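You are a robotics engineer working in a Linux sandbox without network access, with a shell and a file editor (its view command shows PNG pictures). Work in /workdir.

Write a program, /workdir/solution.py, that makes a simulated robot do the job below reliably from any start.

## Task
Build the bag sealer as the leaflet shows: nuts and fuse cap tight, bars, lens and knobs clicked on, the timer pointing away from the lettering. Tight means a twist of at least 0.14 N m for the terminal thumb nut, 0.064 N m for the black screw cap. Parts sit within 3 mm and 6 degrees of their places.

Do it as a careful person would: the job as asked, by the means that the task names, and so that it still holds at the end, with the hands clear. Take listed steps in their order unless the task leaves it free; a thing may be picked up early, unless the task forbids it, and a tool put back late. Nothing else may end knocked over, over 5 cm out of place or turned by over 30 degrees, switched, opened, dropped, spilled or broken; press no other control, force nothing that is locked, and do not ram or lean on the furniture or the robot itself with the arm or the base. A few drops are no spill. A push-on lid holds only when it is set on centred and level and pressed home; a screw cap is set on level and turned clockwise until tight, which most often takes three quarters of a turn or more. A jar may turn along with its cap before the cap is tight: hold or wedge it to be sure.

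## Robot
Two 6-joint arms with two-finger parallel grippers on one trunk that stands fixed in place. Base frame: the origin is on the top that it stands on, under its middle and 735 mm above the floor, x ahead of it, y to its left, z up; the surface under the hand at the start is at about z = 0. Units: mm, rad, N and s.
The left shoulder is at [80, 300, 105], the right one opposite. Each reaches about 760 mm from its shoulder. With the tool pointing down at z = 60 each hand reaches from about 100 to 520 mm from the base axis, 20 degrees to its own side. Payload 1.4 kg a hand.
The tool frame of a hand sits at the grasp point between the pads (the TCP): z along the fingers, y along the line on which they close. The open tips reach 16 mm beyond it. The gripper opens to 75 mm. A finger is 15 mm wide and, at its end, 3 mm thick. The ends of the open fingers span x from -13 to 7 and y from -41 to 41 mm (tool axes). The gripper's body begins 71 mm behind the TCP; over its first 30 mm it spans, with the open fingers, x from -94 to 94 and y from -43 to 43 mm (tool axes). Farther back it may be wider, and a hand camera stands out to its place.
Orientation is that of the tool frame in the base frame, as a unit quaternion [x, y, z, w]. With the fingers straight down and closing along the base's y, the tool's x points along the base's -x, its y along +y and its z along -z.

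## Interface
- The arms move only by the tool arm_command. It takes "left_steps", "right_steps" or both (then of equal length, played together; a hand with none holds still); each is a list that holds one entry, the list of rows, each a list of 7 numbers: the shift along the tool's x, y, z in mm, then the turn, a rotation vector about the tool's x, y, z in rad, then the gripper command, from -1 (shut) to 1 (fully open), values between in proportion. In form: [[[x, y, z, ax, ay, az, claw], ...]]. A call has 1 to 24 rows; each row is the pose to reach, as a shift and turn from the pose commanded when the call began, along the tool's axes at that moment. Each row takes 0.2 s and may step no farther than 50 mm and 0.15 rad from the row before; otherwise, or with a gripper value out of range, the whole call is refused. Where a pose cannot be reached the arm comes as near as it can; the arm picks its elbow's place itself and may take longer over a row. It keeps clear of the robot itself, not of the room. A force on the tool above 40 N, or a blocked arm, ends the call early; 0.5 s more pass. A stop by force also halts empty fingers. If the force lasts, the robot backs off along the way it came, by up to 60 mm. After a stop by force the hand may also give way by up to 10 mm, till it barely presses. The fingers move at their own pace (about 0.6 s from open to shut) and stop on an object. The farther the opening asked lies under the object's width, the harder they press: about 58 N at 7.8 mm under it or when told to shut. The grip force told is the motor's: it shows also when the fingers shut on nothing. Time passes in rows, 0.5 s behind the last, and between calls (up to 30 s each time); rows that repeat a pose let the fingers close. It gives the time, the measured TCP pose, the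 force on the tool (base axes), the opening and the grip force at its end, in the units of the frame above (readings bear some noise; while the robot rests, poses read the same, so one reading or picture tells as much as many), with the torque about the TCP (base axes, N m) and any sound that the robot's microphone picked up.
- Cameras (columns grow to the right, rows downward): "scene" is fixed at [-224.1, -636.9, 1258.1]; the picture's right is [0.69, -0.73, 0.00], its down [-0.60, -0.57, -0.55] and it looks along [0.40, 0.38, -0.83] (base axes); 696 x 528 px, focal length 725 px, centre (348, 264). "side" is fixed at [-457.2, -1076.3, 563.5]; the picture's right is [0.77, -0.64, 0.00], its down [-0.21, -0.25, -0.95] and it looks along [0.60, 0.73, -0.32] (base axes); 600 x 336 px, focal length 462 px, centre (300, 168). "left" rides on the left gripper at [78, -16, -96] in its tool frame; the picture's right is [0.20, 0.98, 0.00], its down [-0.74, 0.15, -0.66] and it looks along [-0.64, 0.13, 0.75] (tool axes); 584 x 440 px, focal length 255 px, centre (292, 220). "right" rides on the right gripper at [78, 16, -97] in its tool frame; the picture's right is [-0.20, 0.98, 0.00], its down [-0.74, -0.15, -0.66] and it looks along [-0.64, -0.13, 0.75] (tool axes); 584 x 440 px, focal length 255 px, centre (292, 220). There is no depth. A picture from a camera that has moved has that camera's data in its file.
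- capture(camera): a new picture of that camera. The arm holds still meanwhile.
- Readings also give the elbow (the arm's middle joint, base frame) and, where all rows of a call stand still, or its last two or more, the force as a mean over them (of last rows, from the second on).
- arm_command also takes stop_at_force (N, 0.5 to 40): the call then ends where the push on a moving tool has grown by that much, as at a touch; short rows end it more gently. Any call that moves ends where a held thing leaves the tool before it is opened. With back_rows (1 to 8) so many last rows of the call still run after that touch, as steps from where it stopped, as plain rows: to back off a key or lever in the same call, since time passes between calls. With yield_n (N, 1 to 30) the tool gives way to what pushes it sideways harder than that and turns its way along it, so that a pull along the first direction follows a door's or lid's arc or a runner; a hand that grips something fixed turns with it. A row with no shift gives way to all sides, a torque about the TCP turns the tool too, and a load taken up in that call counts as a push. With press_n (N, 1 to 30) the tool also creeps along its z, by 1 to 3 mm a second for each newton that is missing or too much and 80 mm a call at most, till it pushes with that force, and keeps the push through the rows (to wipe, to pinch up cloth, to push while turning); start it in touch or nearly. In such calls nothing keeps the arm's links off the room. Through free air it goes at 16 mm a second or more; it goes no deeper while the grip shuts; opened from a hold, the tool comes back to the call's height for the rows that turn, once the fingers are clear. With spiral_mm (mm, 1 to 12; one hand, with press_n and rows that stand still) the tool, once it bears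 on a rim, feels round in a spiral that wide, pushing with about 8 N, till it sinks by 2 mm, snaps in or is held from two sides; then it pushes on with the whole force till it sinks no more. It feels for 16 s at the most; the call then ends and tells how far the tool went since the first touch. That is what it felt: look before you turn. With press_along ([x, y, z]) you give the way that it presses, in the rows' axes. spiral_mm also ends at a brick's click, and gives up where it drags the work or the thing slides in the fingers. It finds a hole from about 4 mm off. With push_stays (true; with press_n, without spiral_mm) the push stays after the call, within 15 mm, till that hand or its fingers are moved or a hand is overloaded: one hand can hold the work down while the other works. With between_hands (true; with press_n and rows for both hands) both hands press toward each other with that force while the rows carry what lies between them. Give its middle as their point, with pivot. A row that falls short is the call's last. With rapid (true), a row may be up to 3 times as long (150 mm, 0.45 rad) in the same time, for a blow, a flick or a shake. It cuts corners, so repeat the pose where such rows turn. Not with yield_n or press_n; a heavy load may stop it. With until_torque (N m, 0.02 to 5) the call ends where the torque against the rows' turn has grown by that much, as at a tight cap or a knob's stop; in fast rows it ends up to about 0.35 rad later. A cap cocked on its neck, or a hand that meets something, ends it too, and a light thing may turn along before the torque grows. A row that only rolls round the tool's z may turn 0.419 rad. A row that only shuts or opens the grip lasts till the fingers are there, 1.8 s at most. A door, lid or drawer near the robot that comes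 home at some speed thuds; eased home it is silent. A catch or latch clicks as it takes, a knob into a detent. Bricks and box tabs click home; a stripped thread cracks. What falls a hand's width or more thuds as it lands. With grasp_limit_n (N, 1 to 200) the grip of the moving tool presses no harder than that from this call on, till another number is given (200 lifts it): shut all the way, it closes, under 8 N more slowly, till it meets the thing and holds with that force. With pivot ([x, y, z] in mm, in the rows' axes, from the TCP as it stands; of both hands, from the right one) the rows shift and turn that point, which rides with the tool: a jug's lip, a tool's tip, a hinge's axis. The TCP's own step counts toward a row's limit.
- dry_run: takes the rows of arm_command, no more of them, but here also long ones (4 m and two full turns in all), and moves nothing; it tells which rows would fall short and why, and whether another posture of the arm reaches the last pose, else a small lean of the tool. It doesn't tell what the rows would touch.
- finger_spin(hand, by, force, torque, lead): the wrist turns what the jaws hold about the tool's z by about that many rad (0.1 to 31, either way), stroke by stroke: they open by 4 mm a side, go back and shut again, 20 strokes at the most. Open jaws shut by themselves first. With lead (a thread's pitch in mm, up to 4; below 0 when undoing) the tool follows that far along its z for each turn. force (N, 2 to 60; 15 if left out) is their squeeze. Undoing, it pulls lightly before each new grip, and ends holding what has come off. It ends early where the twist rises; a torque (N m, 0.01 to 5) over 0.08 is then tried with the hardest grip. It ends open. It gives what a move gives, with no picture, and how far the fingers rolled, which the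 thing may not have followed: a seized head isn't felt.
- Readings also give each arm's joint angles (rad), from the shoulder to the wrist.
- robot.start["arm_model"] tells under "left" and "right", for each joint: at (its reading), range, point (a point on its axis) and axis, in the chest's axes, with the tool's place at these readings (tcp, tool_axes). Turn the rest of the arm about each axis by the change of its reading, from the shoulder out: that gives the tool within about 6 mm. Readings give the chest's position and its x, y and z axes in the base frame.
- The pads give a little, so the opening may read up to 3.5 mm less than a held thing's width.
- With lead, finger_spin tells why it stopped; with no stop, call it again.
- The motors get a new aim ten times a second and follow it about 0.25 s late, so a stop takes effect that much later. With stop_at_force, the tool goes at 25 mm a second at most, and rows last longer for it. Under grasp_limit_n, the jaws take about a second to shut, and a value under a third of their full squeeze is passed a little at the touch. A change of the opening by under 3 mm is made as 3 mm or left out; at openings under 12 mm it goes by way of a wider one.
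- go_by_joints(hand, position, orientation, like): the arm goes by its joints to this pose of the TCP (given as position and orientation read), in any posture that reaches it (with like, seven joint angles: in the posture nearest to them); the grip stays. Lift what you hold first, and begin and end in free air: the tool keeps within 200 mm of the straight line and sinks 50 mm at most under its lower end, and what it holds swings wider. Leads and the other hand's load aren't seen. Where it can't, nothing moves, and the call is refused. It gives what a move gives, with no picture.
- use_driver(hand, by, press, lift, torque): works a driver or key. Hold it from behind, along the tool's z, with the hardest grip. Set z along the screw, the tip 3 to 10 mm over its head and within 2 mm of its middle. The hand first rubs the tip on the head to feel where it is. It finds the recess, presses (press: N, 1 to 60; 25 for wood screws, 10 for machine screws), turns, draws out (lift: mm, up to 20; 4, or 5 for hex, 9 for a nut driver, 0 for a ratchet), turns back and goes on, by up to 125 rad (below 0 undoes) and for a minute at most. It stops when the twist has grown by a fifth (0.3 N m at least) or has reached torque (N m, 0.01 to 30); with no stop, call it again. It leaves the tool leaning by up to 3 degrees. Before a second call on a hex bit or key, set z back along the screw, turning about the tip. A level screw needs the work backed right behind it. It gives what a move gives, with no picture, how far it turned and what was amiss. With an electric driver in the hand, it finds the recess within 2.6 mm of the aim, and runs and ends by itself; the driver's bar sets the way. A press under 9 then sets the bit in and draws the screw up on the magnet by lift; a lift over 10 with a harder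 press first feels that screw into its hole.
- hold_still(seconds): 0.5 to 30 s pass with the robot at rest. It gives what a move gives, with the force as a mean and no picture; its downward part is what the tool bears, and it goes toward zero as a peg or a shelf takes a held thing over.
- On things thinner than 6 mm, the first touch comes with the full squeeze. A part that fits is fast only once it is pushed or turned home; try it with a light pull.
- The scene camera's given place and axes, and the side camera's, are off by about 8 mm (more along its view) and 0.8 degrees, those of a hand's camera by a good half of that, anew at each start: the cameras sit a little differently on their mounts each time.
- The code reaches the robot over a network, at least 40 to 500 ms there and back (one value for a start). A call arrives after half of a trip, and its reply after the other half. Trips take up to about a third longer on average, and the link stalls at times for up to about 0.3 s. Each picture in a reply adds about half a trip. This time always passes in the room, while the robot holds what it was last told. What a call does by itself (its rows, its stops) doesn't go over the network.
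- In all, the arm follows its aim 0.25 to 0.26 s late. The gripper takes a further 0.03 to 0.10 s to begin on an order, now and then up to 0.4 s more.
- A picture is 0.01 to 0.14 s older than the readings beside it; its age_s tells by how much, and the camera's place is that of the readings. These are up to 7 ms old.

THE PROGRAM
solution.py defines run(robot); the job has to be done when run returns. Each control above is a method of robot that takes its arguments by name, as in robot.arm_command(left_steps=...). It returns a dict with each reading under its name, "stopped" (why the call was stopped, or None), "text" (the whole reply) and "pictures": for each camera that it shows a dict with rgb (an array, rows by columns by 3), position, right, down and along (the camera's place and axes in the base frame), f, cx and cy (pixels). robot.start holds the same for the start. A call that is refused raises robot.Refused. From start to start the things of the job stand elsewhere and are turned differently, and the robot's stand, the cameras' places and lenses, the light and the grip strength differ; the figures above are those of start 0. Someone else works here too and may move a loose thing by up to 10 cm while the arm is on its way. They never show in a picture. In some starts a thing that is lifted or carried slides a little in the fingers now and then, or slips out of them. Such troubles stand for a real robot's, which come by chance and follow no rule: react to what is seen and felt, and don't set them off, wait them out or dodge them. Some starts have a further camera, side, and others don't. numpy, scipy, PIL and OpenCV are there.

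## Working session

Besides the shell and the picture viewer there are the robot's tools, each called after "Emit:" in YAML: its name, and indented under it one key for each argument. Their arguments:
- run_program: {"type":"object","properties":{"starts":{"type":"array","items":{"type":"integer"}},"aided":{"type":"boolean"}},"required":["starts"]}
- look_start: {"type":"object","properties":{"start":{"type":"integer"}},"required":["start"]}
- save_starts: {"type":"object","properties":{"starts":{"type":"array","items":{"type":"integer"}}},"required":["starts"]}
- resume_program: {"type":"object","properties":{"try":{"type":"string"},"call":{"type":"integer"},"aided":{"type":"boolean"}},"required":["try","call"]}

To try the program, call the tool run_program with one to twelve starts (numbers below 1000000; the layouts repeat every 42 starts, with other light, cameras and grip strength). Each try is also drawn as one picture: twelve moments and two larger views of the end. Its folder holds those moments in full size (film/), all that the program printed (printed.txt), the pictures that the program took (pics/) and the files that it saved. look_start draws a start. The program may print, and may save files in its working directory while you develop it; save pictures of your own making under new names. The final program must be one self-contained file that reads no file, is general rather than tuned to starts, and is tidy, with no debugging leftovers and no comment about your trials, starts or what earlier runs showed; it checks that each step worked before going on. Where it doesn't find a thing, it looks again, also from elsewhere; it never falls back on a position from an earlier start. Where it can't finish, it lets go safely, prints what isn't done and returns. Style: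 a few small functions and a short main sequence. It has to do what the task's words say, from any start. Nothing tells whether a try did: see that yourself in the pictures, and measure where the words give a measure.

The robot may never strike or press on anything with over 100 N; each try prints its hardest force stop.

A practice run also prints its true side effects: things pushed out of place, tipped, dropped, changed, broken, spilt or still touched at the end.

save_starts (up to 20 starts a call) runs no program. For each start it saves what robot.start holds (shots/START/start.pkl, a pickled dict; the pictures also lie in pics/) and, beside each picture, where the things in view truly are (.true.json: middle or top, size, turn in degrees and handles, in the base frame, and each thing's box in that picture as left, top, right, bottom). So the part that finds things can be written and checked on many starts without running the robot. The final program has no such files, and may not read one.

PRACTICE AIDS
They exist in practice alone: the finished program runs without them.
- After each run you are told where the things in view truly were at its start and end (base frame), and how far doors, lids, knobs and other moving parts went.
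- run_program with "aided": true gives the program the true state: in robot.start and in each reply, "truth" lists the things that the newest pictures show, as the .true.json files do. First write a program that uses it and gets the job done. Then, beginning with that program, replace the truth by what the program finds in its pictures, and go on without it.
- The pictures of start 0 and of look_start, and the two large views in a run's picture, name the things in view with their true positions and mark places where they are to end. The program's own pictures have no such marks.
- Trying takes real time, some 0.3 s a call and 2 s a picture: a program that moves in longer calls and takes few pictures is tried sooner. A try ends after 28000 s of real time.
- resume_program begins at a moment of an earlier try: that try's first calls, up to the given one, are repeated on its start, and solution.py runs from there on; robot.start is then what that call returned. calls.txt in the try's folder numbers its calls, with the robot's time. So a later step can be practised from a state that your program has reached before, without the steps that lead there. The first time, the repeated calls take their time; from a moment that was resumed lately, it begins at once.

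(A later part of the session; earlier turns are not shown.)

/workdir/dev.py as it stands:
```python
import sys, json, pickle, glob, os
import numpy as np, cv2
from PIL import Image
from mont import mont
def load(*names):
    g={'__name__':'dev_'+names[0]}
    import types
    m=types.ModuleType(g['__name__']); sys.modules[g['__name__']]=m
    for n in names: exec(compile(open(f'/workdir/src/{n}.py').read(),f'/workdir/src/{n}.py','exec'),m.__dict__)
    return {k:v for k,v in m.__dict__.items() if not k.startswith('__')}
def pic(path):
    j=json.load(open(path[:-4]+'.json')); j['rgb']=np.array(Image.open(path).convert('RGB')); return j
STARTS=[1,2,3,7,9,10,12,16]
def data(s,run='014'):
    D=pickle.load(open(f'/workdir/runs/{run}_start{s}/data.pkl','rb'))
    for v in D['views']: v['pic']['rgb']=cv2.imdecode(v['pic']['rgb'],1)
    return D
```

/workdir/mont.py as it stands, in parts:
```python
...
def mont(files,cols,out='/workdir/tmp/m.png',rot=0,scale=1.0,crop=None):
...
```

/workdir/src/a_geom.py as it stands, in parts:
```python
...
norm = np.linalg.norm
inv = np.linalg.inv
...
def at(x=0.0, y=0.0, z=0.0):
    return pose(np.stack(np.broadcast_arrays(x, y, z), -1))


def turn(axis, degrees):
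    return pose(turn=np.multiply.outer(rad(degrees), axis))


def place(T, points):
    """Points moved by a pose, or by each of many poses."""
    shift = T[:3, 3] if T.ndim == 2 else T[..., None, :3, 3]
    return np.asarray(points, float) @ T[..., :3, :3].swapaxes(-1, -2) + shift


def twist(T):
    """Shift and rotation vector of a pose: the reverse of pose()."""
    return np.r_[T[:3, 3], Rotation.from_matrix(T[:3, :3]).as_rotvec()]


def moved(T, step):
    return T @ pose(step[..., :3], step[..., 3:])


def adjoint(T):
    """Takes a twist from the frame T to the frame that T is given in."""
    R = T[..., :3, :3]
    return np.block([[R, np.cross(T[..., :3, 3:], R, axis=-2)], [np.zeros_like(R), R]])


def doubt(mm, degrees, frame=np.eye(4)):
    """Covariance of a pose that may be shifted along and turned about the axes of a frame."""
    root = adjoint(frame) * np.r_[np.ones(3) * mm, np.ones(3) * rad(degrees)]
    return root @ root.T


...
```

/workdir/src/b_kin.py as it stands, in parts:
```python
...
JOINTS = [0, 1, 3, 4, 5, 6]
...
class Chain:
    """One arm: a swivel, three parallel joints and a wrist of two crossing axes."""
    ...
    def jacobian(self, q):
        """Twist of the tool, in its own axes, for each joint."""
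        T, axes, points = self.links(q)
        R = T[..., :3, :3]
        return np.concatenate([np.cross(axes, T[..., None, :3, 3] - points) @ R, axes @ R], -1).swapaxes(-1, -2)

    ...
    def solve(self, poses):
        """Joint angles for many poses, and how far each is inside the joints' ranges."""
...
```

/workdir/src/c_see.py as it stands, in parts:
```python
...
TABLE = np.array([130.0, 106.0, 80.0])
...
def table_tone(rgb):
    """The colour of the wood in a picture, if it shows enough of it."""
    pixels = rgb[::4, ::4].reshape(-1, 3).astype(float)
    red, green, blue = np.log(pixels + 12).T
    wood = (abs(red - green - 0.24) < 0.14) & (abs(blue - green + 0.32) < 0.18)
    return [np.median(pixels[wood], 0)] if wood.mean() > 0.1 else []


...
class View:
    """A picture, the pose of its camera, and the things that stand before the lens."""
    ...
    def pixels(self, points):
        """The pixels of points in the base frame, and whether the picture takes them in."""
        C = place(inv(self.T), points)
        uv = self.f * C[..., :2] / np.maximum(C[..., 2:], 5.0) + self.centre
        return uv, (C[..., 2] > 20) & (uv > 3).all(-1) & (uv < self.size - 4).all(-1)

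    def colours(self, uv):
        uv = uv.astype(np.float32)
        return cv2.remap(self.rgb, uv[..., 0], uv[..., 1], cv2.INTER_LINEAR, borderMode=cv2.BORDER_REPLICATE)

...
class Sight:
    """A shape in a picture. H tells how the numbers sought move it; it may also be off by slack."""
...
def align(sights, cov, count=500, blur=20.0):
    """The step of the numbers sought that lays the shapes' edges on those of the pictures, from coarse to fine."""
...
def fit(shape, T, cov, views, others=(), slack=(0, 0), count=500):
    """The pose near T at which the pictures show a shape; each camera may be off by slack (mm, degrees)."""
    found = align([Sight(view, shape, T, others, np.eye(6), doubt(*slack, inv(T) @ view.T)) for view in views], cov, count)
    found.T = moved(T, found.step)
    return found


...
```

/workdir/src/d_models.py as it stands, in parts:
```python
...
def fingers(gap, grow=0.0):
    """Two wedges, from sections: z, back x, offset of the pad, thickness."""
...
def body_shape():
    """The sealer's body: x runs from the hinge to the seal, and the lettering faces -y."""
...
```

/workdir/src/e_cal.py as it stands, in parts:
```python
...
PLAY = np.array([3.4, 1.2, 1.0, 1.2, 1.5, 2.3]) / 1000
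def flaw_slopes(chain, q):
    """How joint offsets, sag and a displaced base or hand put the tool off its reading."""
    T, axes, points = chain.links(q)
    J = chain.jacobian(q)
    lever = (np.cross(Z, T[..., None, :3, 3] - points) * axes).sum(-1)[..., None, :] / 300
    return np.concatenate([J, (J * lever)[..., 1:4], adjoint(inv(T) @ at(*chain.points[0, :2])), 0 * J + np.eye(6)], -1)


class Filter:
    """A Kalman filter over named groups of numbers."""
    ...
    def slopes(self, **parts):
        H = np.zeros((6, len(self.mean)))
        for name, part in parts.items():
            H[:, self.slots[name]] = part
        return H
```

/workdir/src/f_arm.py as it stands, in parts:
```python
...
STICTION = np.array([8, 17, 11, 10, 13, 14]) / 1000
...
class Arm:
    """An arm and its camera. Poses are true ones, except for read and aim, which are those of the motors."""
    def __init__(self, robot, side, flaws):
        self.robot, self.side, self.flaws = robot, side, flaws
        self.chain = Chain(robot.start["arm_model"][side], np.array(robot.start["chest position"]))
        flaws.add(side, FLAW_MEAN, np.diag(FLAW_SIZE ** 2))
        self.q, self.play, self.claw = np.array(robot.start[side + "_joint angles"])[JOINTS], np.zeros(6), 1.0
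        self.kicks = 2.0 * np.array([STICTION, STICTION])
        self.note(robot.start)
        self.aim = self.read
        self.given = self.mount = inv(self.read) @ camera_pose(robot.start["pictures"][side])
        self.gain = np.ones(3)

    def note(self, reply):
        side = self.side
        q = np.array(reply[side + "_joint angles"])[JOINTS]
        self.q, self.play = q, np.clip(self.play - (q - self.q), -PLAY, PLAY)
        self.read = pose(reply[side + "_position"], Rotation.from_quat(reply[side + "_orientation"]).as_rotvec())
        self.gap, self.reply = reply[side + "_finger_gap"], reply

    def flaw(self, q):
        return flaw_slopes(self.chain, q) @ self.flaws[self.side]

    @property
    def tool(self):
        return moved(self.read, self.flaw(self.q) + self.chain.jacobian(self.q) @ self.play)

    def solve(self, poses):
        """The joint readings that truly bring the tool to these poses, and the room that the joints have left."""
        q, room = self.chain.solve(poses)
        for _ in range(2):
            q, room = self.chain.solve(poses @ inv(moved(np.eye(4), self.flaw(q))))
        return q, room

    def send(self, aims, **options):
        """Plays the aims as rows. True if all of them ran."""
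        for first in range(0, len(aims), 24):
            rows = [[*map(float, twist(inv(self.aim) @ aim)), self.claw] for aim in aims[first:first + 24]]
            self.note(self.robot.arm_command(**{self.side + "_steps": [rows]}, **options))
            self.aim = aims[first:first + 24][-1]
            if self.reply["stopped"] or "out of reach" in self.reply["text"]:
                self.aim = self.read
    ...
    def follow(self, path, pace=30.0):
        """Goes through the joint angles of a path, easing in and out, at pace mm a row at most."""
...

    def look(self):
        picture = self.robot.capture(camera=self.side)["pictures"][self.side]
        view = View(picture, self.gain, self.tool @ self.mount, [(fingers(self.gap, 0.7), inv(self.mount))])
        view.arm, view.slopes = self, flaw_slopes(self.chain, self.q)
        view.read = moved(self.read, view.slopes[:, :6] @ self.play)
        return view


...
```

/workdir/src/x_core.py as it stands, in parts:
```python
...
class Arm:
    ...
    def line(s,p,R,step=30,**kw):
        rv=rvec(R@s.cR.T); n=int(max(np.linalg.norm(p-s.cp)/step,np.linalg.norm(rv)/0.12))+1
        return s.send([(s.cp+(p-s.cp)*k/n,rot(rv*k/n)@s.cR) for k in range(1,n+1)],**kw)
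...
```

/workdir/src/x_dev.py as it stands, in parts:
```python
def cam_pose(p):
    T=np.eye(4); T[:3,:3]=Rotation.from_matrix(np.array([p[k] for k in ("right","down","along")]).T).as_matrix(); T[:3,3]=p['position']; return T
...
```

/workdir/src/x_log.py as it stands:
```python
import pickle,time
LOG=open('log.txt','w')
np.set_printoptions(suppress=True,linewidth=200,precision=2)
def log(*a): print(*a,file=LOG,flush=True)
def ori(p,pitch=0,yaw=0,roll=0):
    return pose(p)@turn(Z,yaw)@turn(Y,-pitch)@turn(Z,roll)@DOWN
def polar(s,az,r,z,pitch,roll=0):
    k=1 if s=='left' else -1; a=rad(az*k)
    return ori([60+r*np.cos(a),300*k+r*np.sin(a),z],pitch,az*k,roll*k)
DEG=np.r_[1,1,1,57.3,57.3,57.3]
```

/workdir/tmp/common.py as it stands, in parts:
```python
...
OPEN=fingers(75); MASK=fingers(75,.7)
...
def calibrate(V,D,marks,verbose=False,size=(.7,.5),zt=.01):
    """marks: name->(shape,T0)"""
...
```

Emit:
run_program:
  starts: [0,9]
  aided: true

```text
start 0: the program ran to its end; ended at 104 s after 183 calls; force stops 0; side effects: none; picture: runs/016_start0/film.png
truly, at the start (base frame, mm): sealer body middle [277.0, -54.0, 53.0], turned -83.0 degrees; white insulator bar middle [352.0, 306.0, 14.0], turned -88.0 degrees; heating strip middle [406.0, 308.0, 17.0], turned -88.0 degrees; brown non-stick cover middle [458.0, 309.0, 16.0], turned -88.0 degrees; return spring middle [175.0, 240.0, 21.0], turned 144.0 degrees; sealer arm middle [443.0, 8.0, 31.0], turned -93.0 degrees; red hinge pin middle [310.0, -449.0, 15.0], turned -159.0 degrees; terminal thumb nut middle [236.0, 310.0, 7.0], turned -8.0 degrees; terminal thumb nut middle [470.0, 391.0, 13.0], turned -90.0 degrees; clamp bar middle [405.0, -320.0, 21.0], turned -90.0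 degrees; clamp bar middle [453.0, -320.0, 21.0], turned -90.0 degrees; black push knob middle [422.0, -417.0, 23.0], turned -30.0 degrees; black screw cap middle [371.0, -481.0, 11.0], turned -85.0 degrees; orange lamp lens middle [294.0, -335.0, 14.0], turned -166.0 degrees; white timer knob middle [292.0, -382.0, 15.0], turned 78.0 degrees; sealer parts tray middle [374.0, 307.0, 9.0], turned -88.0 degrees
truly, at the end (base frame, mm): sealer body middle [277.0, -54.0, 53.0], turned -83.0 degrees; white insulator bar middle [352.0, 306.0, 14.0], turned -88.0 degrees; heating strip middle [406.0, 308.0, 17.0], turned -88.0 degrees; brown non-stick cover middle [458.0, 309.0, 16.0], turned -88.0 degrees; return spring middle [175.0, 240.0, 21.0], turned 144.0 degrees; sealer arm middle [443.0, 8.0, 31.0], turned -93.0 degrees; red hinge pin middle [310.0, -449.0, 15.0], turned -159.0 degrees; terminal thumb nut middle [236.0, 310.0, 7.0], turned -8.0 degrees; terminal thumb nut middle [470.0, 391.0, 13.0], turned -90.0 degrees; clamp bar middle [405.0, -320.0, 21.0], turned -90.0 degrees; clamp bar middle [453.0, -320.0, 21.0], turned -90.0 degrees; black push knob middle [422.0, -417.0, 23.0], turned -30.0 degrees; black screw cap middle [371.0, -481.0, 11.0], turned -85.0 degrees; orange lamp lens middle [294.0, -335.0, 14.0], turned -166.0 degrees; white timer knob middle [292.0, -382.0, 15.0], turned 78.0 degrees; sealer fittings tray middle [365.0, -355.0, 9.0], turned -90.0 degrees

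start 9: the program ran to its end; ended at 148 s after 183 calls; force stops 0; side effects: none; picture: runs/016_start9/film.png
truly, at the start (base frame, mm): sealer body middle [248.0, 74.0, 53.0], turned -86.0 degrees; white insulator bar middle [346.0, 400.0, 14.0], turned -90.0 degrees; heating strip middle [400.0, 401.0, 17.0], turned -90.0 degrees; brown non-stick cover middle [453.0, 375.0, 16.0], turned 74.0 degrees; return spring middle [200.0, 322.0, 21.0], turned -178.0 degrees; sealer arm middle [399.0, 65.0, 31.0], turned -99.0 degrees; red hinge pin middle [335.0, -354.0, 14.0], turned 33.0 degrees; terminal thumb nut middle [261.0, 475.0, 13.0], turned 96.0 degrees; terminal thumb nut middle [293.0, 400.0, 13.0], turned -90.0 degrees; clamp bar middle [405.0, -220.0, 21.0], turned -90.0 degrees; clamp bar middle [453.0, -220.0, 21.0], turned -90.0 degrees; black push knob middle [440.0, -315.0, 23.0], turned -90.0 degrees; black screw cap middle [346.0, -268.0, 18.0], turned 87.0 degrees; orange lamp lens middle [192.0, -219.0, 8.0], turned 105.0 degrees; white timer knob middle [343.0, -215.0, 15.0], turned -90.0 degrees; sealer fittings tray middle [365.0, -255.0, 9.0], turned -90.0 degrees
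truly, at the end (base frame, mm): sealer body middle [248.0, 74.0, 53.0], turned -86.0 degrees; white insulator bar middle [346.0, 400.0, 14.0], turned -90.0 degrees; heating strip middle [400.0, 401.0, 17.0], turned -90.0 degrees; brown non-stick cover middle [453.0, 375.0, 16.0], turned 74.0 degrees; return spring middle [200.0, 322.0, 21.0], turned -178.0 degrees; sealer arm middle [399.0, 65.0, 31.0], turned -99.0 degrees; red hinge pin middle [335.0, -354.0, 14.0], turned 33.0 degrees; terminal thumb nut middle [261.0, 475.0, 13.0], turned 96.0 degrees; terminal thumb nut middle [293.0, 400.0, 13.0], turned -90.0 degrees; clamp bar middle [405.0, -220.0, 21.0], turned -90.0 degrees; clamp bar middle [453.0, -220.0, 21.0], turned -90.0 degrees; black push knob middle [440.0, -315.0, 23.0], turned -90.0 degrees; black screw cap middle [346.0, -268.0, 18.0], turned 87.0 degrees; orange lamp lens middle [192.0, -219.0, 8.0], turned 105.0 degrees; white timer knob middle [343.0, -215.0, 15.0], turned -90.0 degrees; sealer fittings tray middle [365.0, -255.0, 9.0], turned -90.0 degrees
```

```bash
cd /workdir && cat runs/016_start0/log.txt; cat > tmp/play1.py <<'EOF'
exec(open('/workdir/tmp/common.py').read())
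globals().update({k:v for k,v in load('a_geom','b_kin','c_see','d_models','e_cal','f_arm').items() if k in('camera_pose',)})
body=body_shape()
for s in (0,9):
    D=data(s,'016'); R=D['views']; ch=Chain(D['model']['left'],np.array([0,0,105.]))
    gain=TABLE/np.median(sum([table_tone(v['pic']['rgb']) for v in R],[]),0)
    M=inv(R[0]['read'])@cam_pose(R[0]['pic']); F=fit(OPEN,np.eye(4),doubt((2.5,2.9,6),.4,M),[View(v['pic'],gain,M) for v in R[:4]]); mount=inv(F.T)@M; V=[]
    for i,v in enumerate(R):
        w=View(v['pic'],gain,v['read']@mount,[(MASK,inv(mount))]); w.side='left'; w.i=i; w.mount=mount; w.D=flaw_slopes(ch,v['q']); w.read=moved(v['read'],w.D[:,:6]@v['play']); V.append(w)
    K,F=calibrate(V[:6],D,{'body':(body,D['B'])}); B=moved(D['B'],K['body']); print('support',F.support)
    J=ch.jacobian(R[5]['q']); tag=None
    for v,w in list(zip(R,V))[5:]:
        read=cam_pose(v['pic'])@inv(M)
        w.T=moved(read,w.D@K['left'])@mount; G=fit(body,B,doubt(1.5,.5,inv(B)@w.T@inv(mount)),[w],count=1500); true=B@inv(G.T)@w.T@inv(mount)
        if v['tag']!=tag: tag=v['tag']; print(); print(tag,end=': ')
        if tag=='base': t0,r0,a0=true,read,v['aim']; continue
        j=int(tag[1]); f=lambda a,b:np.linalg.solve(J,twist(inv(a)@b))*1e3
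        if tag!=R[w.i-1]['tag']: t0,r0,a0=tp,rp,ap
        Wt=np.diag([1,1,1,150,150,150.]); one=lambda a,b:(Wt@J[:,j])@(Wt@twist(inv(a)@b))/((Wt@J[:,j])**2).sum()*1e3
        print('%.0f/%.1f/%.1f'%(one(a0,v['aim']),one(r0,read),one(t0,true)),end='  ')
        tp,rp,ap=true,read,v['aim']
    tp,rp,ap=None,None,None
EOF
sed -i "s/if tag=='base': t0,r0,a0=true,read,v\['aim'\]; continue/if tag=='base': tp,rp,ap=true,read,v['aim']; continue/" tmp/play1.py; python3 tmp/play1.py
```

```text
lag [ -4.42 -15.54  -8.18   8.95   9.32  -7.03]
lag [  5.65 -13.38   1.25  -3.14  12.34   4.27]
sync dt 0.9 moved [-0.03 -0.22 -0.09 -0.   -0.   -0.  ] lag [  5.01 -13.53   1.85  -3.59  12.25   3.64]
lag [  1.26 -21.06  17.72  11.89  11.52   9.22]
sync dt 0.9 moved [ 1.2   0.3   0.68 -0.1   0.31 -0.15] lag [  1.65 -21.1   14.1   10.16   9.67   7.06]
lag [  2.15  14.83  -8.54 -22.69   9.21   1.46]
lag [  1.05  14.45 -19.13  -8.04   2.83  -4.51]
t: 11.4
left_position: [295.6, 63.9, 175.1]
left_orientation: [0.379, 0.922, -0.029, 0.066]
left_wrist_force: [-5.1, 6.1, -4.2]
left_wrist_torque: [0.01, 0.05, 0.05]
left_finger_gap: 75.0
left_grasp_force: 0.0
left_joint angles: [0.785, 0.3, 0.0, 1.262, 1.435, 1.567, 0.003]
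left_elbow: [128.9, 231.0, 356.7]
right_position: [397.1, -292.3, 124.0]
right_orientation: [0.004, 1.0, 0.009, -0.009]
right_wrist_force: [-0.7, 0.0, -0.8]
right_wrist_torque: [0.0, 0.01, 0.0]
right_finger_gap: 75.0
right_grasp_force: 0.1
right_joint angles: [0.012, 0.447, 0.0, 1.283, 1.429, 1.553, 0.019]
right_elbow: [193.9, -298.0, 343.0]
left joints allow a turn about the tool's z of: [2.094, -2.094]
chest position: [0.1, 0.0, 104.9]
chest axes: [[1.0, 0.0, 0.0], [0.0, 1.0, 0.0], [0.0, 0.0, 1.0]]
sync dt 0.7 moved [-0.76 -0.01 -0.55 -0.01 -0.26  0.  ] lag [  7.06  17.57 -18.76 -15.28   5.51  -2.64]
support 0.6551030182234266

base: 
j0: 8/4.9/4.8  12/8.4/8.7  16/13.1/13.2  20/17.1/17.8  24/19.5/19.2  28/24.0/24.0  12/19.3/24.4  8/18.3/24.4  4/17.9/24.0  -0/11.4/18.1  -4/9.0/15.6  -8/3.6/9.9  -12/-0.6/5.7  -0/3.6/5.8  
j4: 13/5.1/5.6  17/7.7/4.7  21/13.5/10.5  25/14.9/10.5  29/20.0/17.3  33/26.4/22.2  7/19.9/19.7  3/19.4/18.5  -1/13.1/10.7  -5/13.1/11.4  -9/6.0/7.8  -13/6.0/7.5  -17/-1.2/1.5  0/2.3/2.5  
j3: 10/0.4/-0.2  14/0.1/-0.2  18/0.4/-0.2  22/1.0/-0.1  26/0.9/0.1  30/4.5/2.7  10/3.2/2.8  6/3.0/2.6  2/2.3/2.3  -2/1.9/2.2  -6/1.7/1.9  -10/-5.2/-4.4  -14/-5.4/-4.8  -0/-5.2/-4.8  
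j5: 14/1.0/-1.2  18/1.0/-0.8  22/7.4/8.8  26/8.3/10.6  30/15.6/18.1  34/15.6/18.2  6/14.1/18.4  2/10.6/14.8  -2/10.7/14.5  -6/6.2/9.8  -10/0.6/2.7  -14/-4.7/-3.9  -18/-9.2/-7.9  -0/-8.2/-5.8  
j1: 17/1.7/0.2  21/2.2/1.3  25/18.4/16.9  29/18.4/17.1  33/18.6/17.0  37/22.0/19.8  3/20.9/19.5  -1/20.7/19.9  -5/20.1/19.4  -9/19.8/19.0  -13/18.5/19.3  -17/18.0/18.7  -21/17.7/18.7  -0/18.6/19.0  
j2: 11/0.2/-0.4  15/0.5/-0.4  19/7.5/6.3  23/8.0/6.7  27/18.9/17.8  31/20.7/19.5  9/19.8/19.6  5/19.5/19.1  1/18.7/18.6  -3/4.7/4.3  -7/4.0/3.6  -11/-1.9/-2.0  -15/-4.1/-4.4  -0/-4.2/-5.0  support 0.7105665369765877

base: 
j0: 8/3.7/0.2  12/4.9/0.2  16/8.1/2.7  20/11.0/5.3  24/14.9/8.5  28/17.5/11.3  12/12.3/10.8  8/11.7/10.8  4/10.4/10.0  -0/5.4/5.2  -4/0.9/0.3  -8/-0.7/-1.0  -12/-8.4/-6.9  -0/-2.8/-6.8  
j4: 13/5.6/2.4  17/7.3/4.2  21/12.8/9.9  25/14.1/10.7  29/19.3/15.8  33/23.6/20.3  7/19.9/20.2  3/18.5/17.8  -1/18.5/17.5  -5/15.0/15.8  -9/14.1/15.1  -13/3.7/4.5  -17/2.4/3.9  -0/4.5/5.5  
j3: 10/0.7/0.1  14/1.8/0.2  18/2.2/0.1  22/2.3/0.9  26/10.8/8.1  30/11.4/8.5  10/9.8/8.6  6/9.7/8.7  2/9.5/8.6  -2/4.2/2.9  -6/3.9/2.7  -10/-0.5/-1.5  -14/-0.5/-1.5  -0/-0.3/-1.5  
j5: 14/0.9/0.1  18/0.6/-0.1  22/3.4/2.0  26/3.5/1.8  30/10.9/11.2  34/13.7/13.1  6/10.9/11.8  2/10.3/12.1  -2/9.4/11.2  -6/7.1/7.8  -10/6.0/7.5  -14/-6.4/-6.1  -18/-6.5/-7.5  0/-5.5/-8.5  
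j1: 17/0.7/1.6  21/1.4/1.2  25/1.8/1.5  29/4.0/3.4  33/4.4/3.4  37/7.5/6.0  3/5.4/6.5  -1/5.4/6.9  -5/5.4/6.8  -9/-1.1/0.8  -13/-1.2/1.0  -17/-5.2/-2.0  -21/-11.1/-8.0  -0/-9.9/-8.0  
j2: 11/0.5/0.4  15/9.3/9.1  19/10.0/9.4  23/14.5/14.2  27/15.6/15.2  31/23.1/22.7  9/22.4/22.7  5/22.0/22.2  1/21.3/21.5  -3/20.2/20.8  -7/16.5/16.8  -11/12.9/13.6  -15/7.2/7.1  -0/7.0/6.7  
```

```bash
cd /workdir
python3 - <<'EOF'
s=open('/workdir/src/f_arm.py').read()
s=s.replace('''        self.q, self.play, self.claw = np.array(robot.start[side + "_joint angles"])[JOINTS], np.zeros(6), 1.0
        self.kicks = 2.0 * np.array([STICTION, STICTION])
''','''        self.claw, self.kicks = 1.0, 2.0 * np.array([STICTION, STICTION])
''')
s=s.replace('''        q = np.array(reply[side + "_joint angles"])[JOINTS]
        self.q, self.play = q, np.clip(self.play - (q - self.q), -PLAY, PLAY)
''','''        self.q = np.array(reply[side + "_joint angles"])[JOINTS]
''')
s=s.replace('''    @property
    def tool(self):
        return moved(self.read, self.flaw(self.q) + self.chain.jacobian(self.q) @ self.play)
''','''    @property
    def geared(self):
        """The reading, less the play of the gears toward the side that each motor pulls to."""
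        J = self.chain.jacobian(self.q)
        lag = np.linalg.lstsq(J, twist(inv(self.read) @ self.aim), rcond=None)[0]
        return moved(self.read, -J @ (PLAY * np.tanh(lag / 0.004)))

    @property
    def tool(self):
        return moved(self.geared, self.flaw(self.q))
''')
s=s.replace('''        view.arm, view.slopes = self, flaw_slopes(self.chain, self.q)
        view.read = moved(self.read, view.slopes[:, :6] @ self.play)
''','''        view.arm, view.read, view.slopes = self, self.geared, flaw_slopes(self.chain, self.q)
''')
s=s.replace('''    def look(self):''','''    def anchor(self):
        """Makes sure that the motors aim where they are thought to, which a stop or a press leaves in doubt."""
        self.note(self.robot.go_by_joints(hand=self.side, position=self.aim[:3, 3].tolist(),
                                          orientation=Rotation.from_matrix(self.aim[:3, :3]).as_quat().tolist()))

    def settle(self, goal, points, tolerance, slack=1.2):
        """Brings points that ride with the tool to where they are at the goal: closely across, within slack along z."""
        for attempt in range(16):
            tool, J = self.tool, self.chain.jacobian(self.q)
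            miss = (place(goal, points) - place(tool, points)) / [tolerance, tolerance, slack]
            error = twist(inv(tool) @ goal)
            rough = norm(miss[:, :2], axis=1).max() * tolerance > 3.5 or abs(miss[:, 2].mean()) > 2 or norm(error[3:]) > 0.03
            if not rough and norm(miss[:, :2], axis=1).max() < 1:
                return True
            moves = (J[:3].T[:, None] + np.cross(J[3:].T[:, None], points)) @ tool[:3, :3].T / [tolerance, tolerance, 3 * slack]
            A = np.vstack([moves.reshape(6, -1).T, J[3:] / 0.025, np.diag(1 / np.array([0.006, 0.001, 0.001, 0.03, 0.03, 0.03]))])
            change = np.linalg.lstsq(A, np.r_[(miss / [1, 1, 3]).ravel(), error[3:] / 0.025, np.zeros(6)], rcond=None)[0]
            if rough:
                change = np.linalg.lstsq(J, error, rcond=None)[0]
            self.nudge(change * (abs(change) > (0.004 if rough else 0.0008)))
            log('   ',attempt,'R' if rough else 'f',(place(goal, points) - place(tool, points)).mean(0),'want',change*1e3,'got',np.linalg.solve(J,twist(inv(tool)@self.tool))*1e3)
        return False

    def nudge(self, change):
        """Turns the joints a little: by leading them past their friction, or for the least steps by a short kick."""
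        J, before, way = self.chain.jacobian(self.q), self.geared, np.sign(change)
        side, small = (change > 0).astype(int), (abs(change) < 0.006) & (change != 0)
        lead = np.where(small, 0, change + way * STICTION)
        kick = np.where(small, way * self.kicks[side, range(6)] + 2.5 * change, lead)
        self.send(moved(before, np.array([kick, lead, lead, change, change]) @ J.T))
        short = way * (change - np.linalg.lstsq(J, twist(inv(before) @ self.geared), rcond=None)[0])
        self.kicks[side, range(6)] += small * np.clip(1.5 * short, -0.004, 0.004)

    def look(self):''')
open('/workdir/src/f_arm.py','w').write(s)
EOF
cat > src/e3.py <<'EOF'
def run(robot):
    K=Filter(); A=Arm(robot,'left',K); A.anchor(); V=[]
    b=[t for t in robot.start['truth'] if t['name']=='sealer body'][0]; B=at(*b['centre'][:2])@turn(Z,b['yaw']); body=body_shape()
    p=robot.start['pictures']['left']; A.gain=TABLE/np.median(table_tone(p['rgb']),0)
    A.mount=inv(fit(fingers(75),np.eye(4),doubt((2.5,2.9,6),.4,A.given),[View(p,A.gain,A.given)]).T)@A.given
    for v in [(-30,330,175,9),(-55,230,175,5),(-70,330,175,9),(-45,340,175,9)]:
        A.follow(A.chain.solve(polar('left',*v))[0]); V.append(A.look())
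    def sights(V):
        S=[]
        for v in V:
            tool=moved(v.read,v.slopes@K['left']); v.T=tool@A.mount
            S.append(Sight(v,body,B,[],K.slopes(left=-adjoint(inv(B)@tool)@v.slopes),doubt(.3,.12,inv(B)@tool)))
        return S
    for blur in(20,5):
        F=align(sights(V),K.cov,400,blur); K.mean=K.mean+F.step
    K.cov=F.cov; log('support',F.support)
    rng=np.random.default_rng(1); pts=np.array([[0,0,20.]])
    def seen():
        v=A.look(); G=fit(body,B,doubt(1.5,.5,inv(B)@A.tool),[v],count=1500); return B@inv(G.T)@A.tool
    for n in range(8):
        p=place(B,[rng.uniform(-90,-20),rng.uniform(-30,30),125]); U=ori(p,rng.uniform(5,15),np.degrees(np.arctan2(p[1]-300,p[0]-60)),rng.uniform(-60,60))
        pts=np.array([[0,0,20.]]) if n%2 else np.array([[-80,0,10.],[80,0,10]])
        A.follow(A.solve(at(0,0,25)@U)[0]); A.follow(A.solve(U)[0]); t=A.reply['t']; goal=U
        for k in range(3):
            ok=A.settle(goal,pts,.3); S=seen(); e=place(U,pts)-place(S,pts); log(n,k,ok,'t %.0f'%(A.reply['t']-t),'true miss',e.ravel())
            goal=A.tool@inv(S)@U
    log(A.kicks*1e3)
EOF
cat src/a_geom.py src/b_kin.py src/c_see.py src/d_models.py src/e_cal.py src/f_arm.py src/x_log.py src/e3.py > solution.py
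```

```text
(no output)
```

Emit:
run_program:
  starts: [9,3]
  aided: true

```text
start 9: the program ran to its end; ended at 262 s after 168 calls; force stops 0; side effects: none; picture: runs/017_start9/film.png
truly, at the start (base frame, mm): sealer body middle [248.0, 74.0, 53.0], turned -86.0 degrees; white insulator bar middle [346.0, 400.0, 14.0], turned -90.0 degrees; heating strip middle [400.0, 401.0, 17.0], turned -90.0 degrees; brown non-stick cover middle [453.0, 375.0, 16.0], turned 74.0 degrees; return spring middle [200.0, 322.0, 21.0], turned -178.0 degrees; sealer arm middle [399.0, 65.0, 31.0], turned -99.0 degrees; red hinge pin middle [335.0, -354.0, 14.0], turned 33.0 degrees; terminal thumb nut middle [261.0, 475.0, 13.0], turned 96.0 degrees; terminal thumb nut middle [293.0, 400.0, 13.0], turned -90.0 degrees; clamp bar middle [405.0, -220.0, 21.0], turned -90.0 degrees; clamp bar middle [453.0, -220.0, 21.0], turned -90.0 degrees; black push knob middle [440.0, -315.0, 23.0], turned -90.0 degrees; black screw cap middle [346.0, -268.0, 18.0], turned 87.0 degrees; orange lamp lens middle [192.0, -219.0, 8.0], turned 105.0 degrees; white timer knob middle [343.0, -215.0, 15.0], turned -90.0 degrees; sealer fittings tray middle [365.0, -255.0, 9.0], turned -90.0 degrees
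truly, at the end (base frame, mm): sealer body middle [248.0, 74.0, 53.0], turned -86.0 degrees; white insulator bar middle [346.0, 400.0, 14.0], turned -90.0 degrees; heating strip middle [400.0, 401.0, 17.0], turned -90.0 degrees; brown non-stick cover middle [453.0, 375.0, 16.0], turned 74.0 degrees; return spring middle [200.0, 322.0, 21.0], turned -178.0 degrees; sealer arm middle [399.0, 65.0, 31.0], turned -99.0 degrees; red hinge pin middle [335.0, -354.0, 14.0], turned 33.0 degrees; terminal thumb nut middle [261.0, 475.0, 13.0], turned 96.0 degrees; terminal thumb nut middle [293.0, 400.0, 13.0], turned -90.0 degrees; clamp bar middle [405.0, -220.0, 21.0], turned -90.0 degrees; clamp bar middle [453.0, -220.0, 21.0], turned -90.0 degrees; black push knob middle [440.0, -315.0, 23.0], turned -90.0 degrees; black screw cap middle [346.0, -268.0, 18.0], turned 87.0 degrees; orange lamp lens middle [192.0, -219.0, 8.0], turned 105.0 degrees; white timer knob middle [343.0, -215.0, 15.0], turned -90.0 degrees; sealer fittings tray middle [365.0, -255.0, 9.0], turned -90.0 degrees

start 3: the program ran to its end; ended at 261 s after 188 calls; force stops 0; side effects: none; picture: runs/017_start3/film.png
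truly, at the start (base frame, mm): sealer body middle [315.0, 116.0, 53.0], turned -94.0 degrees; white insulator bar middle [343.0, 435.0, 14.0], turned -90.0 degrees; heating strip middle [397.0, 435.0, 17.0], turned -90.0 degrees; brown non-stick cover middle [449.0, 435.0, 16.0], turned -90.0 degrees; return spring middle [139.0, 406.0, 21.0], turned -42.0 degrees; sealer arm middle [438.0, 95.0, 31.0], turned -95.0 degrees; red hinge pin middle [280.0, -247.0, 15.0], turned 120.0 degrees; fuse middle [285.0, -140.0, 22.0], turned -90.0 degrees; terminal thumb nut middle [228.0, 509.0, 7.0], turned -61.0 degrees; terminal thumb nut middle [341.0, 551.0, 9.0], turned -168.0 degrees; clamp bar middle [392.0, -184.0, 13.0], turned 92.0 degrees; clamp bar middle [453.0, -170.0, 21.0], turned -90.0 degrees; black push knob middle [431.0, -278.0, 23.0], turned 92.0 degrees; black screw cap middle [297.0, -185.0, 18.0], turned -122.0 degrees; orange lamp lens middle [285.0, -293.0, 14.0], turned 176.0 degrees; white timer knob middle [340.0, -121.0, 15.0], turned 155.0 degrees
truly, at the end (base frame, mm): sealer body middle [315.0, 116.0, 53.0], turned -94.0 degrees; white insulator bar middle [343.0, 435.0, 14.0], turned -90.0 degrees; heating strip middle [397.0, 435.0, 17.0], turned -90.0 degrees; brown non-stick cover middle [449.0, 435.0, 16.0], turned -90.0 degrees; return spring middle [139.0, 406.0, 21.0], turned -42.0 degrees; sealer arm middle [438.0, 95.0, 31.0], turned -95.0 degrees; red hinge pin middle [280.0, -247.0, 15.0], turned 120.0 degrees; fuse middle [285.0, -140.0, 22.0], turned -90.0 degrees; terminal thumb nut middle [228.0, 509.0, 7.0], turned -61.0 degrees; terminal thumb nut middle [341.0, 551.0, 9.0], turned -168.0 degrees; clamp bar middle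 [392.0, -184.0, 13.0], turned 92.0 degrees; clamp bar middle [453.0, -170.0, 21.0], turned -90.0 degrees; black push knob middle [431.0, -278.0, 23.0], turned 92.0 degrees; black screw cap middle [297.0, -185.0, 18.0], turned -122.0 degrees; orange lamp lens middle [285.0, -293.0, 14.0], turned 176.0 degrees; white timer knob middle [340.0, -121.0, 15.0], turned 155.0 degrees
```

```bash
cd /workdir && head -42 runs/017_start9/log.txt | cut -c1-150; grep -h "true miss" runs/017_start*/log.txt | cut -c1-80; tail -2 runs/017_start9/log.txt
```

```text
support 0.7272053714566389
    0 R [ 2.14 -2.35  0.95] want [ -7.59 -15.98  13.69 -23.59 -12.79  17.42] got [ -8.17 -18.45  14.24 -24.2   -8.81   8.16]
    1 f [-0.41 -1.09 -0.33] want [ 0.18  0.02  0.02 -0.06 -4.66  8.79] got [-3.01  0.9   0.32 -0.27 -6.97  2.38]
    2 f [-0.27 -0.61 -0.28] want [ 0.7   0.01  0.01 -0.06 -1.92  4.29] got [ 3.21  0.35 -1.14  0.48  1.79  7.31]
0 0 True t 6 true miss [-1.34  0.18 -0.84 -1.43  0.59 -1.09]
    0 f [-1.38  0.39 -0.97] want [ 1.14  0.02  0.04  5.02 -0.98 -1.24] got [-3.83 -2.19  2.65  5.38 -4.81 -9.17]
    1 f [ 0.2  -1.24 -1.  ] want [ 1.63  0.03  0.04 -3.11 -1.87  4.85] got [ 1.51  0.96 -1.59 -3.91 -0.15  5.96]
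    2 f [-0.73  0.12 -1.17] want [1.43 0.03 0.05 2.43 0.5  0.11] got [ 1.38 -0.7   1.19  6.19  0.03  1.37]
    3 f [ 1.05 -0.58 -1.06] want [ 1.03  0.03  0.03 -4.98  2.11 -0.4 ] got [ 3.75  1.55 -1.83 -8.5   4.62 -3.25]
    4 f [-0.87  0.83 -0.92] want [0.21 0.02 0.04 5.4  2.38 5.46] got [ 0.73  1.15 -1.17  6.57  3.36  9.82]
    5 f [-0.08  0.17 -0.84] want [ 0.45  0.02  0.03  0.08  0.68 -3.4 ] got [-0.3  -2.27  1.86 -1.93  1.12 -6.24]
    6 f [-0.16 -0.32 -0.88] want [ 0.37  0.03  0.04  0.02 -1.06  2.39] got [-4.13 -0.15  1.35 -0.44 -0.3  -0.5 ]
    7 f [-0.69 -1.28 -0.6 ] want [ 1.43  0.02  0.03 -0.88 -5.96  0.18] got [ 3.19  1.12 -2.32  1.66 -5.77  2.91]
    8 f [ 0.29  0.43 -1.11] want [ 0.44  0.03  0.04 -0.17  3.53 -0.74] got [-0.74  1.64 -1.16  0.62  4.46 -4.29]
    9 f [-0.38 -0.46 -0.81] want [ 0.77  0.02  0.03  0.45 -1.61  3.22] got [ 2.52 -2.17  1.69 -1.66 -1.4   5.29]
    10 f [ 0.2   0.47 -0.99] want [ 0.09  0.03  0.03  0.31  2.9  -0.49] got [-0.63  0.    0.22  0.31  3.02  2.85]
    11 f [-0.15 -0.05 -0.85] want [ 0.48  0.03  0.03 -0.21 -0.54 -3.53] got [-0.94 -0.13  0.54 -0.55 -0.21 -0.83]
    12 f [-0.29 -0.25 -0.75] want [ 0.68  0.02  0.03 -0.21 -1.59 -3.36] got [ 0.77  0.06 -0.67  0.71  0.63  0.29]
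    13 f [-0.21 -0.18 -0.88] want [ 0.54  0.03  0.03 -0.25 -1.15 -3.1 ] got [-2.56  0.28  0.4  -0.61 -4.46 -4.68]
    14 f [-0.21 -0.23 -0.85] want [ 0.89  0.02  0.03 -0.03 -0.43 -0.4 ] got [ 0.46  0.07 -0.24  0.17  1.06  0.12]
    15 f [-0.26 -0.27 -0.86] want [ 0.83  0.02  0.03  0.05 -0.81 -0.16] got [ 0.42 -1.59  1.39 -1.6  -2.03  0.74]
0 1 False t 34 true miss [-0.2   0.6  -0.61 -0.13  0.47 -1.23]
    0 f [-0.16  0.53 -0.92] want [0.28 0.02 0.03 1.83 2.61 1.09] got [ 1.11  2.18 -1.81  1.42  1.58 -0.6 ]
    1 f [-0.22  0.58 -0.77] want [0.08 0.01 0.03 2.33 2.57 2.57] got [-2.96 -0.75  0.59 -0.5  -0.52  0.84]
    2 f [-0.69  0.06 -0.84] want [ 0.88  0.02  0.04  2.21 -0.54 -0.18] got [ 1.8   0.07 -0.06  3.84  1.22  1.05]
    3 f [ 0.29 -0.23 -0.8 ] want [ 0.47  0.01  0.03 -1.56  0.57 -0.  ] got [-0.52  0.51 -0.76 -1.65  1.33 -0.48]
    4 f [-0.44 -0.2  -0.81] want [ 0.7   0.02  0.03  0.87 -1.24  0.23] got [ 1.85  0.05 -0.01 -0.21  0.16  1.47]
    5 f [-0.18  0.24 -0.79] want [ 0.23  0.01  0.03  1.09  0.92 -0.01] got [ 3.2  -0.07  0.   -0.17  3.18 -3.11]
    6 f [ 0.08  0.33 -0.68] want [-0.58  0.01  0.03  1.25  1.76  5.18] got [-3.04  0.06 -0.24  2.02  0.81  4.38]
    7 f [-0.24 -0.46 -0.73] want [ 0.42  0.02  0.03 -0.5  -2.44 -0.95] got [-0.04  0.46  0.07 -0.54 -2.9  -0.89]
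0 2 True t 49 true miss [-0.26 -0.74 -0.58 -0.35 -0.3  -0.96]
    0 R [ 2.62 -1.08 -0.88] want [ 11.67 -15.98  18.1  -27.49  17.02 -16.58] got [  8.49 -13.17   7.81 -18.13  13.   -15.07]
1 0 True t 2 true miss [-0.75  0.45 -2.62]
    0 R [-0.76  0.45 -2.62] want [ 4.23 -2.42 12.33 -8.84  4.1   0.16] got [ 3.65 -0.28  3.93 -0.9   4.84 -0.7 ]
1 1 True t 4 true miss [-0.48 -0.13 -1.64]
    0 f [-0.48 -0.13 -1.64] want [ 0.27  0.02  0.03  0.91 -2.1  -0.54] got [-2.    0.18  1.55 -2.51 -7.83  2.34]
    1 f [ 0.11  0.79 -1.17] want [ 0.25  0.02  0.02  1.87  2.96 -3.24] got [ 0.19 -2.46  1.27  6.53  0.03 -9.74]
    2 f [ 1.24 -0.91 -1.29] want [ 0.12  0.02  0.02 -5.82  2.16  2.66] got [ 5.08  3.67 -2.54 -4.13  5.71  7.8 ]
    3 f [ 0.4   0.68 -1.21] want [-0.31  0.02  0.02  0.74  3.62 -0.18] got [-0.72 -1.09  0.81 -0.22  6.66 -0.99]
    4 f [-0.53 -0.45 -1.3 ] want [ 0.09  0.02  0.02  0.16 -3.39  0.93] got [-1.1  -0.61  0.53 -0.72 -2.38  1.86]
    5 f [-0.38 -0.24 -1.29] want [ 0.17  0.02  0.02  0.34 -2.31 -0.72] got [ 1.74  1.98 -1.72  1.59 -3.16 -2.26]
    6 f [ 0.24  0.43 -1.25] want [-0.26  0.02  0.02  0.48  2.35  0.77] got [ 1.32 -2.22  1.86 -1.77  3.49  3.04]
0 0 False t 25 true miss [-0.11 -0.34  2.28 -0.27  0.06  1.46]
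0 1 True t 27 true miss [-0.01  0.38  2.42  0.19  0.2   1.08]
0 2 True t 32 true miss [-0.21 -0.4   2.29 -0.21 -0.29  1.44]
1 0 True t 11 true miss [ 0.38  0.12 -0.83]
1 1 True t 13 true miss [-0.25 -0.3  -0.84]
1 2 True t 20 true miss [ 0.11  0.46 -0.82]
2 0 False t 25 true miss [ 0.29  0.5  -0.64  0.38  0.16 -1.7 ]
2 1 True t 50 true miss [-0.32 -0.33 -0.67 -0.08 -0.28 -1.57]
2 2 True t 55 true miss [-0.13  0.03 -0.63  0.14  0.12 -1.62]
3 0 False t 26 true miss [ 0.12 -0.59  0.31]
3 1 True t 30 true miss [ 0.26 -0.18  0.3 ]
3 2 True t 34 true miss [-0.5  -0.31  0.34]
4 0 True t 5 true miss [-0.14 -0.61 -0.33 -0.1  -0.59 -0.45]
4 1 True t 21 true miss [ 0.33  0.54 -0.25  0.37  0.54 -0.46]
4 2 True t 24 true miss [ 0.15  0.11 -0.27  0.17  0.08 -0.59]
5 0 True t 6 true miss [-0.29 -0.59 -0.52]
5 1 True t 8 true miss [ 0.01  0.05 -0.59]
5 2 True t 8 true miss [ 0.01  0.05 -0.61]
6 0 True t 13 true miss [-0.27 -0.47  0.52  0.06 -0.39 -0.1 ]
6 1 True t 29 true miss [0.51 0.56 0.4  0.21 0.32 0.12]
6 2 True t 45 true miss [-0.06  0.07  0.35 -0.1  -0.03 -0.05]
7 0 True t 5 true miss [0.12 0.39 0.36]
7 1 True t 7 true miss [-0.06 -0.07  0.28]
7 2 True t 7 true miss [-0.04 -0.08  0.26]
0 0 True t 6 true miss [-1.34  0.18 -0.84 -1.43  0.59 -1.09]
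0 1 False t 34 true miss [-0.2   0.6  -0.61 -0.13  0.47 -1.23]
0 2 True t 49 true miss [-0.26 -0.74 -0.58 -0.35 -0.3  -0.96]
1 0 True t 2 true miss [-0.75  0.45 -2.62]
1 1 True t 4 true miss [-0.48 -0.13 -1.64]
1 2 True t 17 true miss [-0.41 -0.63 -1.63]
2 0 True t 27 true miss [-0.5   0.33 -2.71 -0.66  0.4  -2.01]
2 1 True t 48 true miss [ 0.28  0.08 -1.65  0.24  0.08 -1.53]
2 2 True t 48 true miss [ 0.24  0.07 -1.64  0.21  0.07 -1.53]
3 0 True t 5 true miss [-0.71  0.63 -0.31]
3 1 True t 18 true miss [-0.04 -0.14 -0.23]
3 2 True t 18 true miss [-0.06 -0.14 -0.24]
4 0 True t 7 true miss [-1.08  0.1  -0.82 -0.88  0.2  -0.69]
4 1 True t 13 true miss [ 0.09  0.19 -0.56  0.11  0.19 -0.67]
4 2 True t 13 true miss [ 0.09  0.19 -0.58  0.11  0.19 -0.68]
5 0 True t 12 true miss [-1.8  -0.14 -0.36]
5 1 True t 20 true miss [ 0.33  0.01 -0.55]
5 2 True t 26 true miss [ 0.29  0.13 -0.55]
6 0 True t 5 true miss [-0.66  0.2  -0.22 -0.62  0.31  0.32]
6 1 True t 13 true miss [-0.49 -0.26  0.12 -0.07 -0.14  0.06]
6 2 True t 17 true miss [0.52 0.53 0.04 0.16 0.47 0.33]
7 0 True t 14 true miss [-1.2  -0.44 -0.77]
7 1 True t 27 true miss [ 0.17  0.33 -0.56]
7 2 True t 29 true miss [-0.08 -0.   -0.66]
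[[13.3  34.   22.   23.57 21.65 26.05]
 [ 4.95 34.   22.   19.54 24.5  16.8 ]]
```

```bash
cd /workdir && cat > tmp/leaf.py <<'EOF'
exec(open('/workdir/tmp/common.py').read())
ims=[]
for s in (1,2,3,7,9,12,16,22,27,41):
    p=pic(f'shots/{s}/pics/000_scene.png') if os.path.exists(f'shots/{s}/pics/000_scene.png') else pic(glob.glob(f'shots/{s}/pics/*scene.png')[0])
    v=View(p,np.ones(3),cam_pose(p)); v.size=np.array([696,528])
    gy,gx=np.meshgrid(np.arange(700,-650,-2.5),np.arange(850,-50,-2.5)); uv,ok=v.pixels(np.stack([gx,gy,0*gx],-1))
    im=np.clip(v.colours(uv)*ok[...,None]*1.2,0,255).astype(np.uint8).copy()
    for x in (500,600): cv2.line(im,(0,int((850-x)/2.5)),(540,int((850-x)/2.5)),(255,0,0))
    cv2.line(im,(280,0),(280,360),(255,0,0)); cv2.putText(im,str(s),(2,12),0,.45,(255,255,0)); ims.append(im)
mont(ims[:9],3)
m=data(1)['model']['left']; print(np.array(m['range'])[JOINTS])
EOF
python3 tmp/leaf.py
```

```text
[[-2.58  3.02]
 [-1.54  2.06]
 [ 0.03  3.05]
 [-1.54  1.54]
 [ 0.03  3.11]
 [-2.06  2.06]]
```

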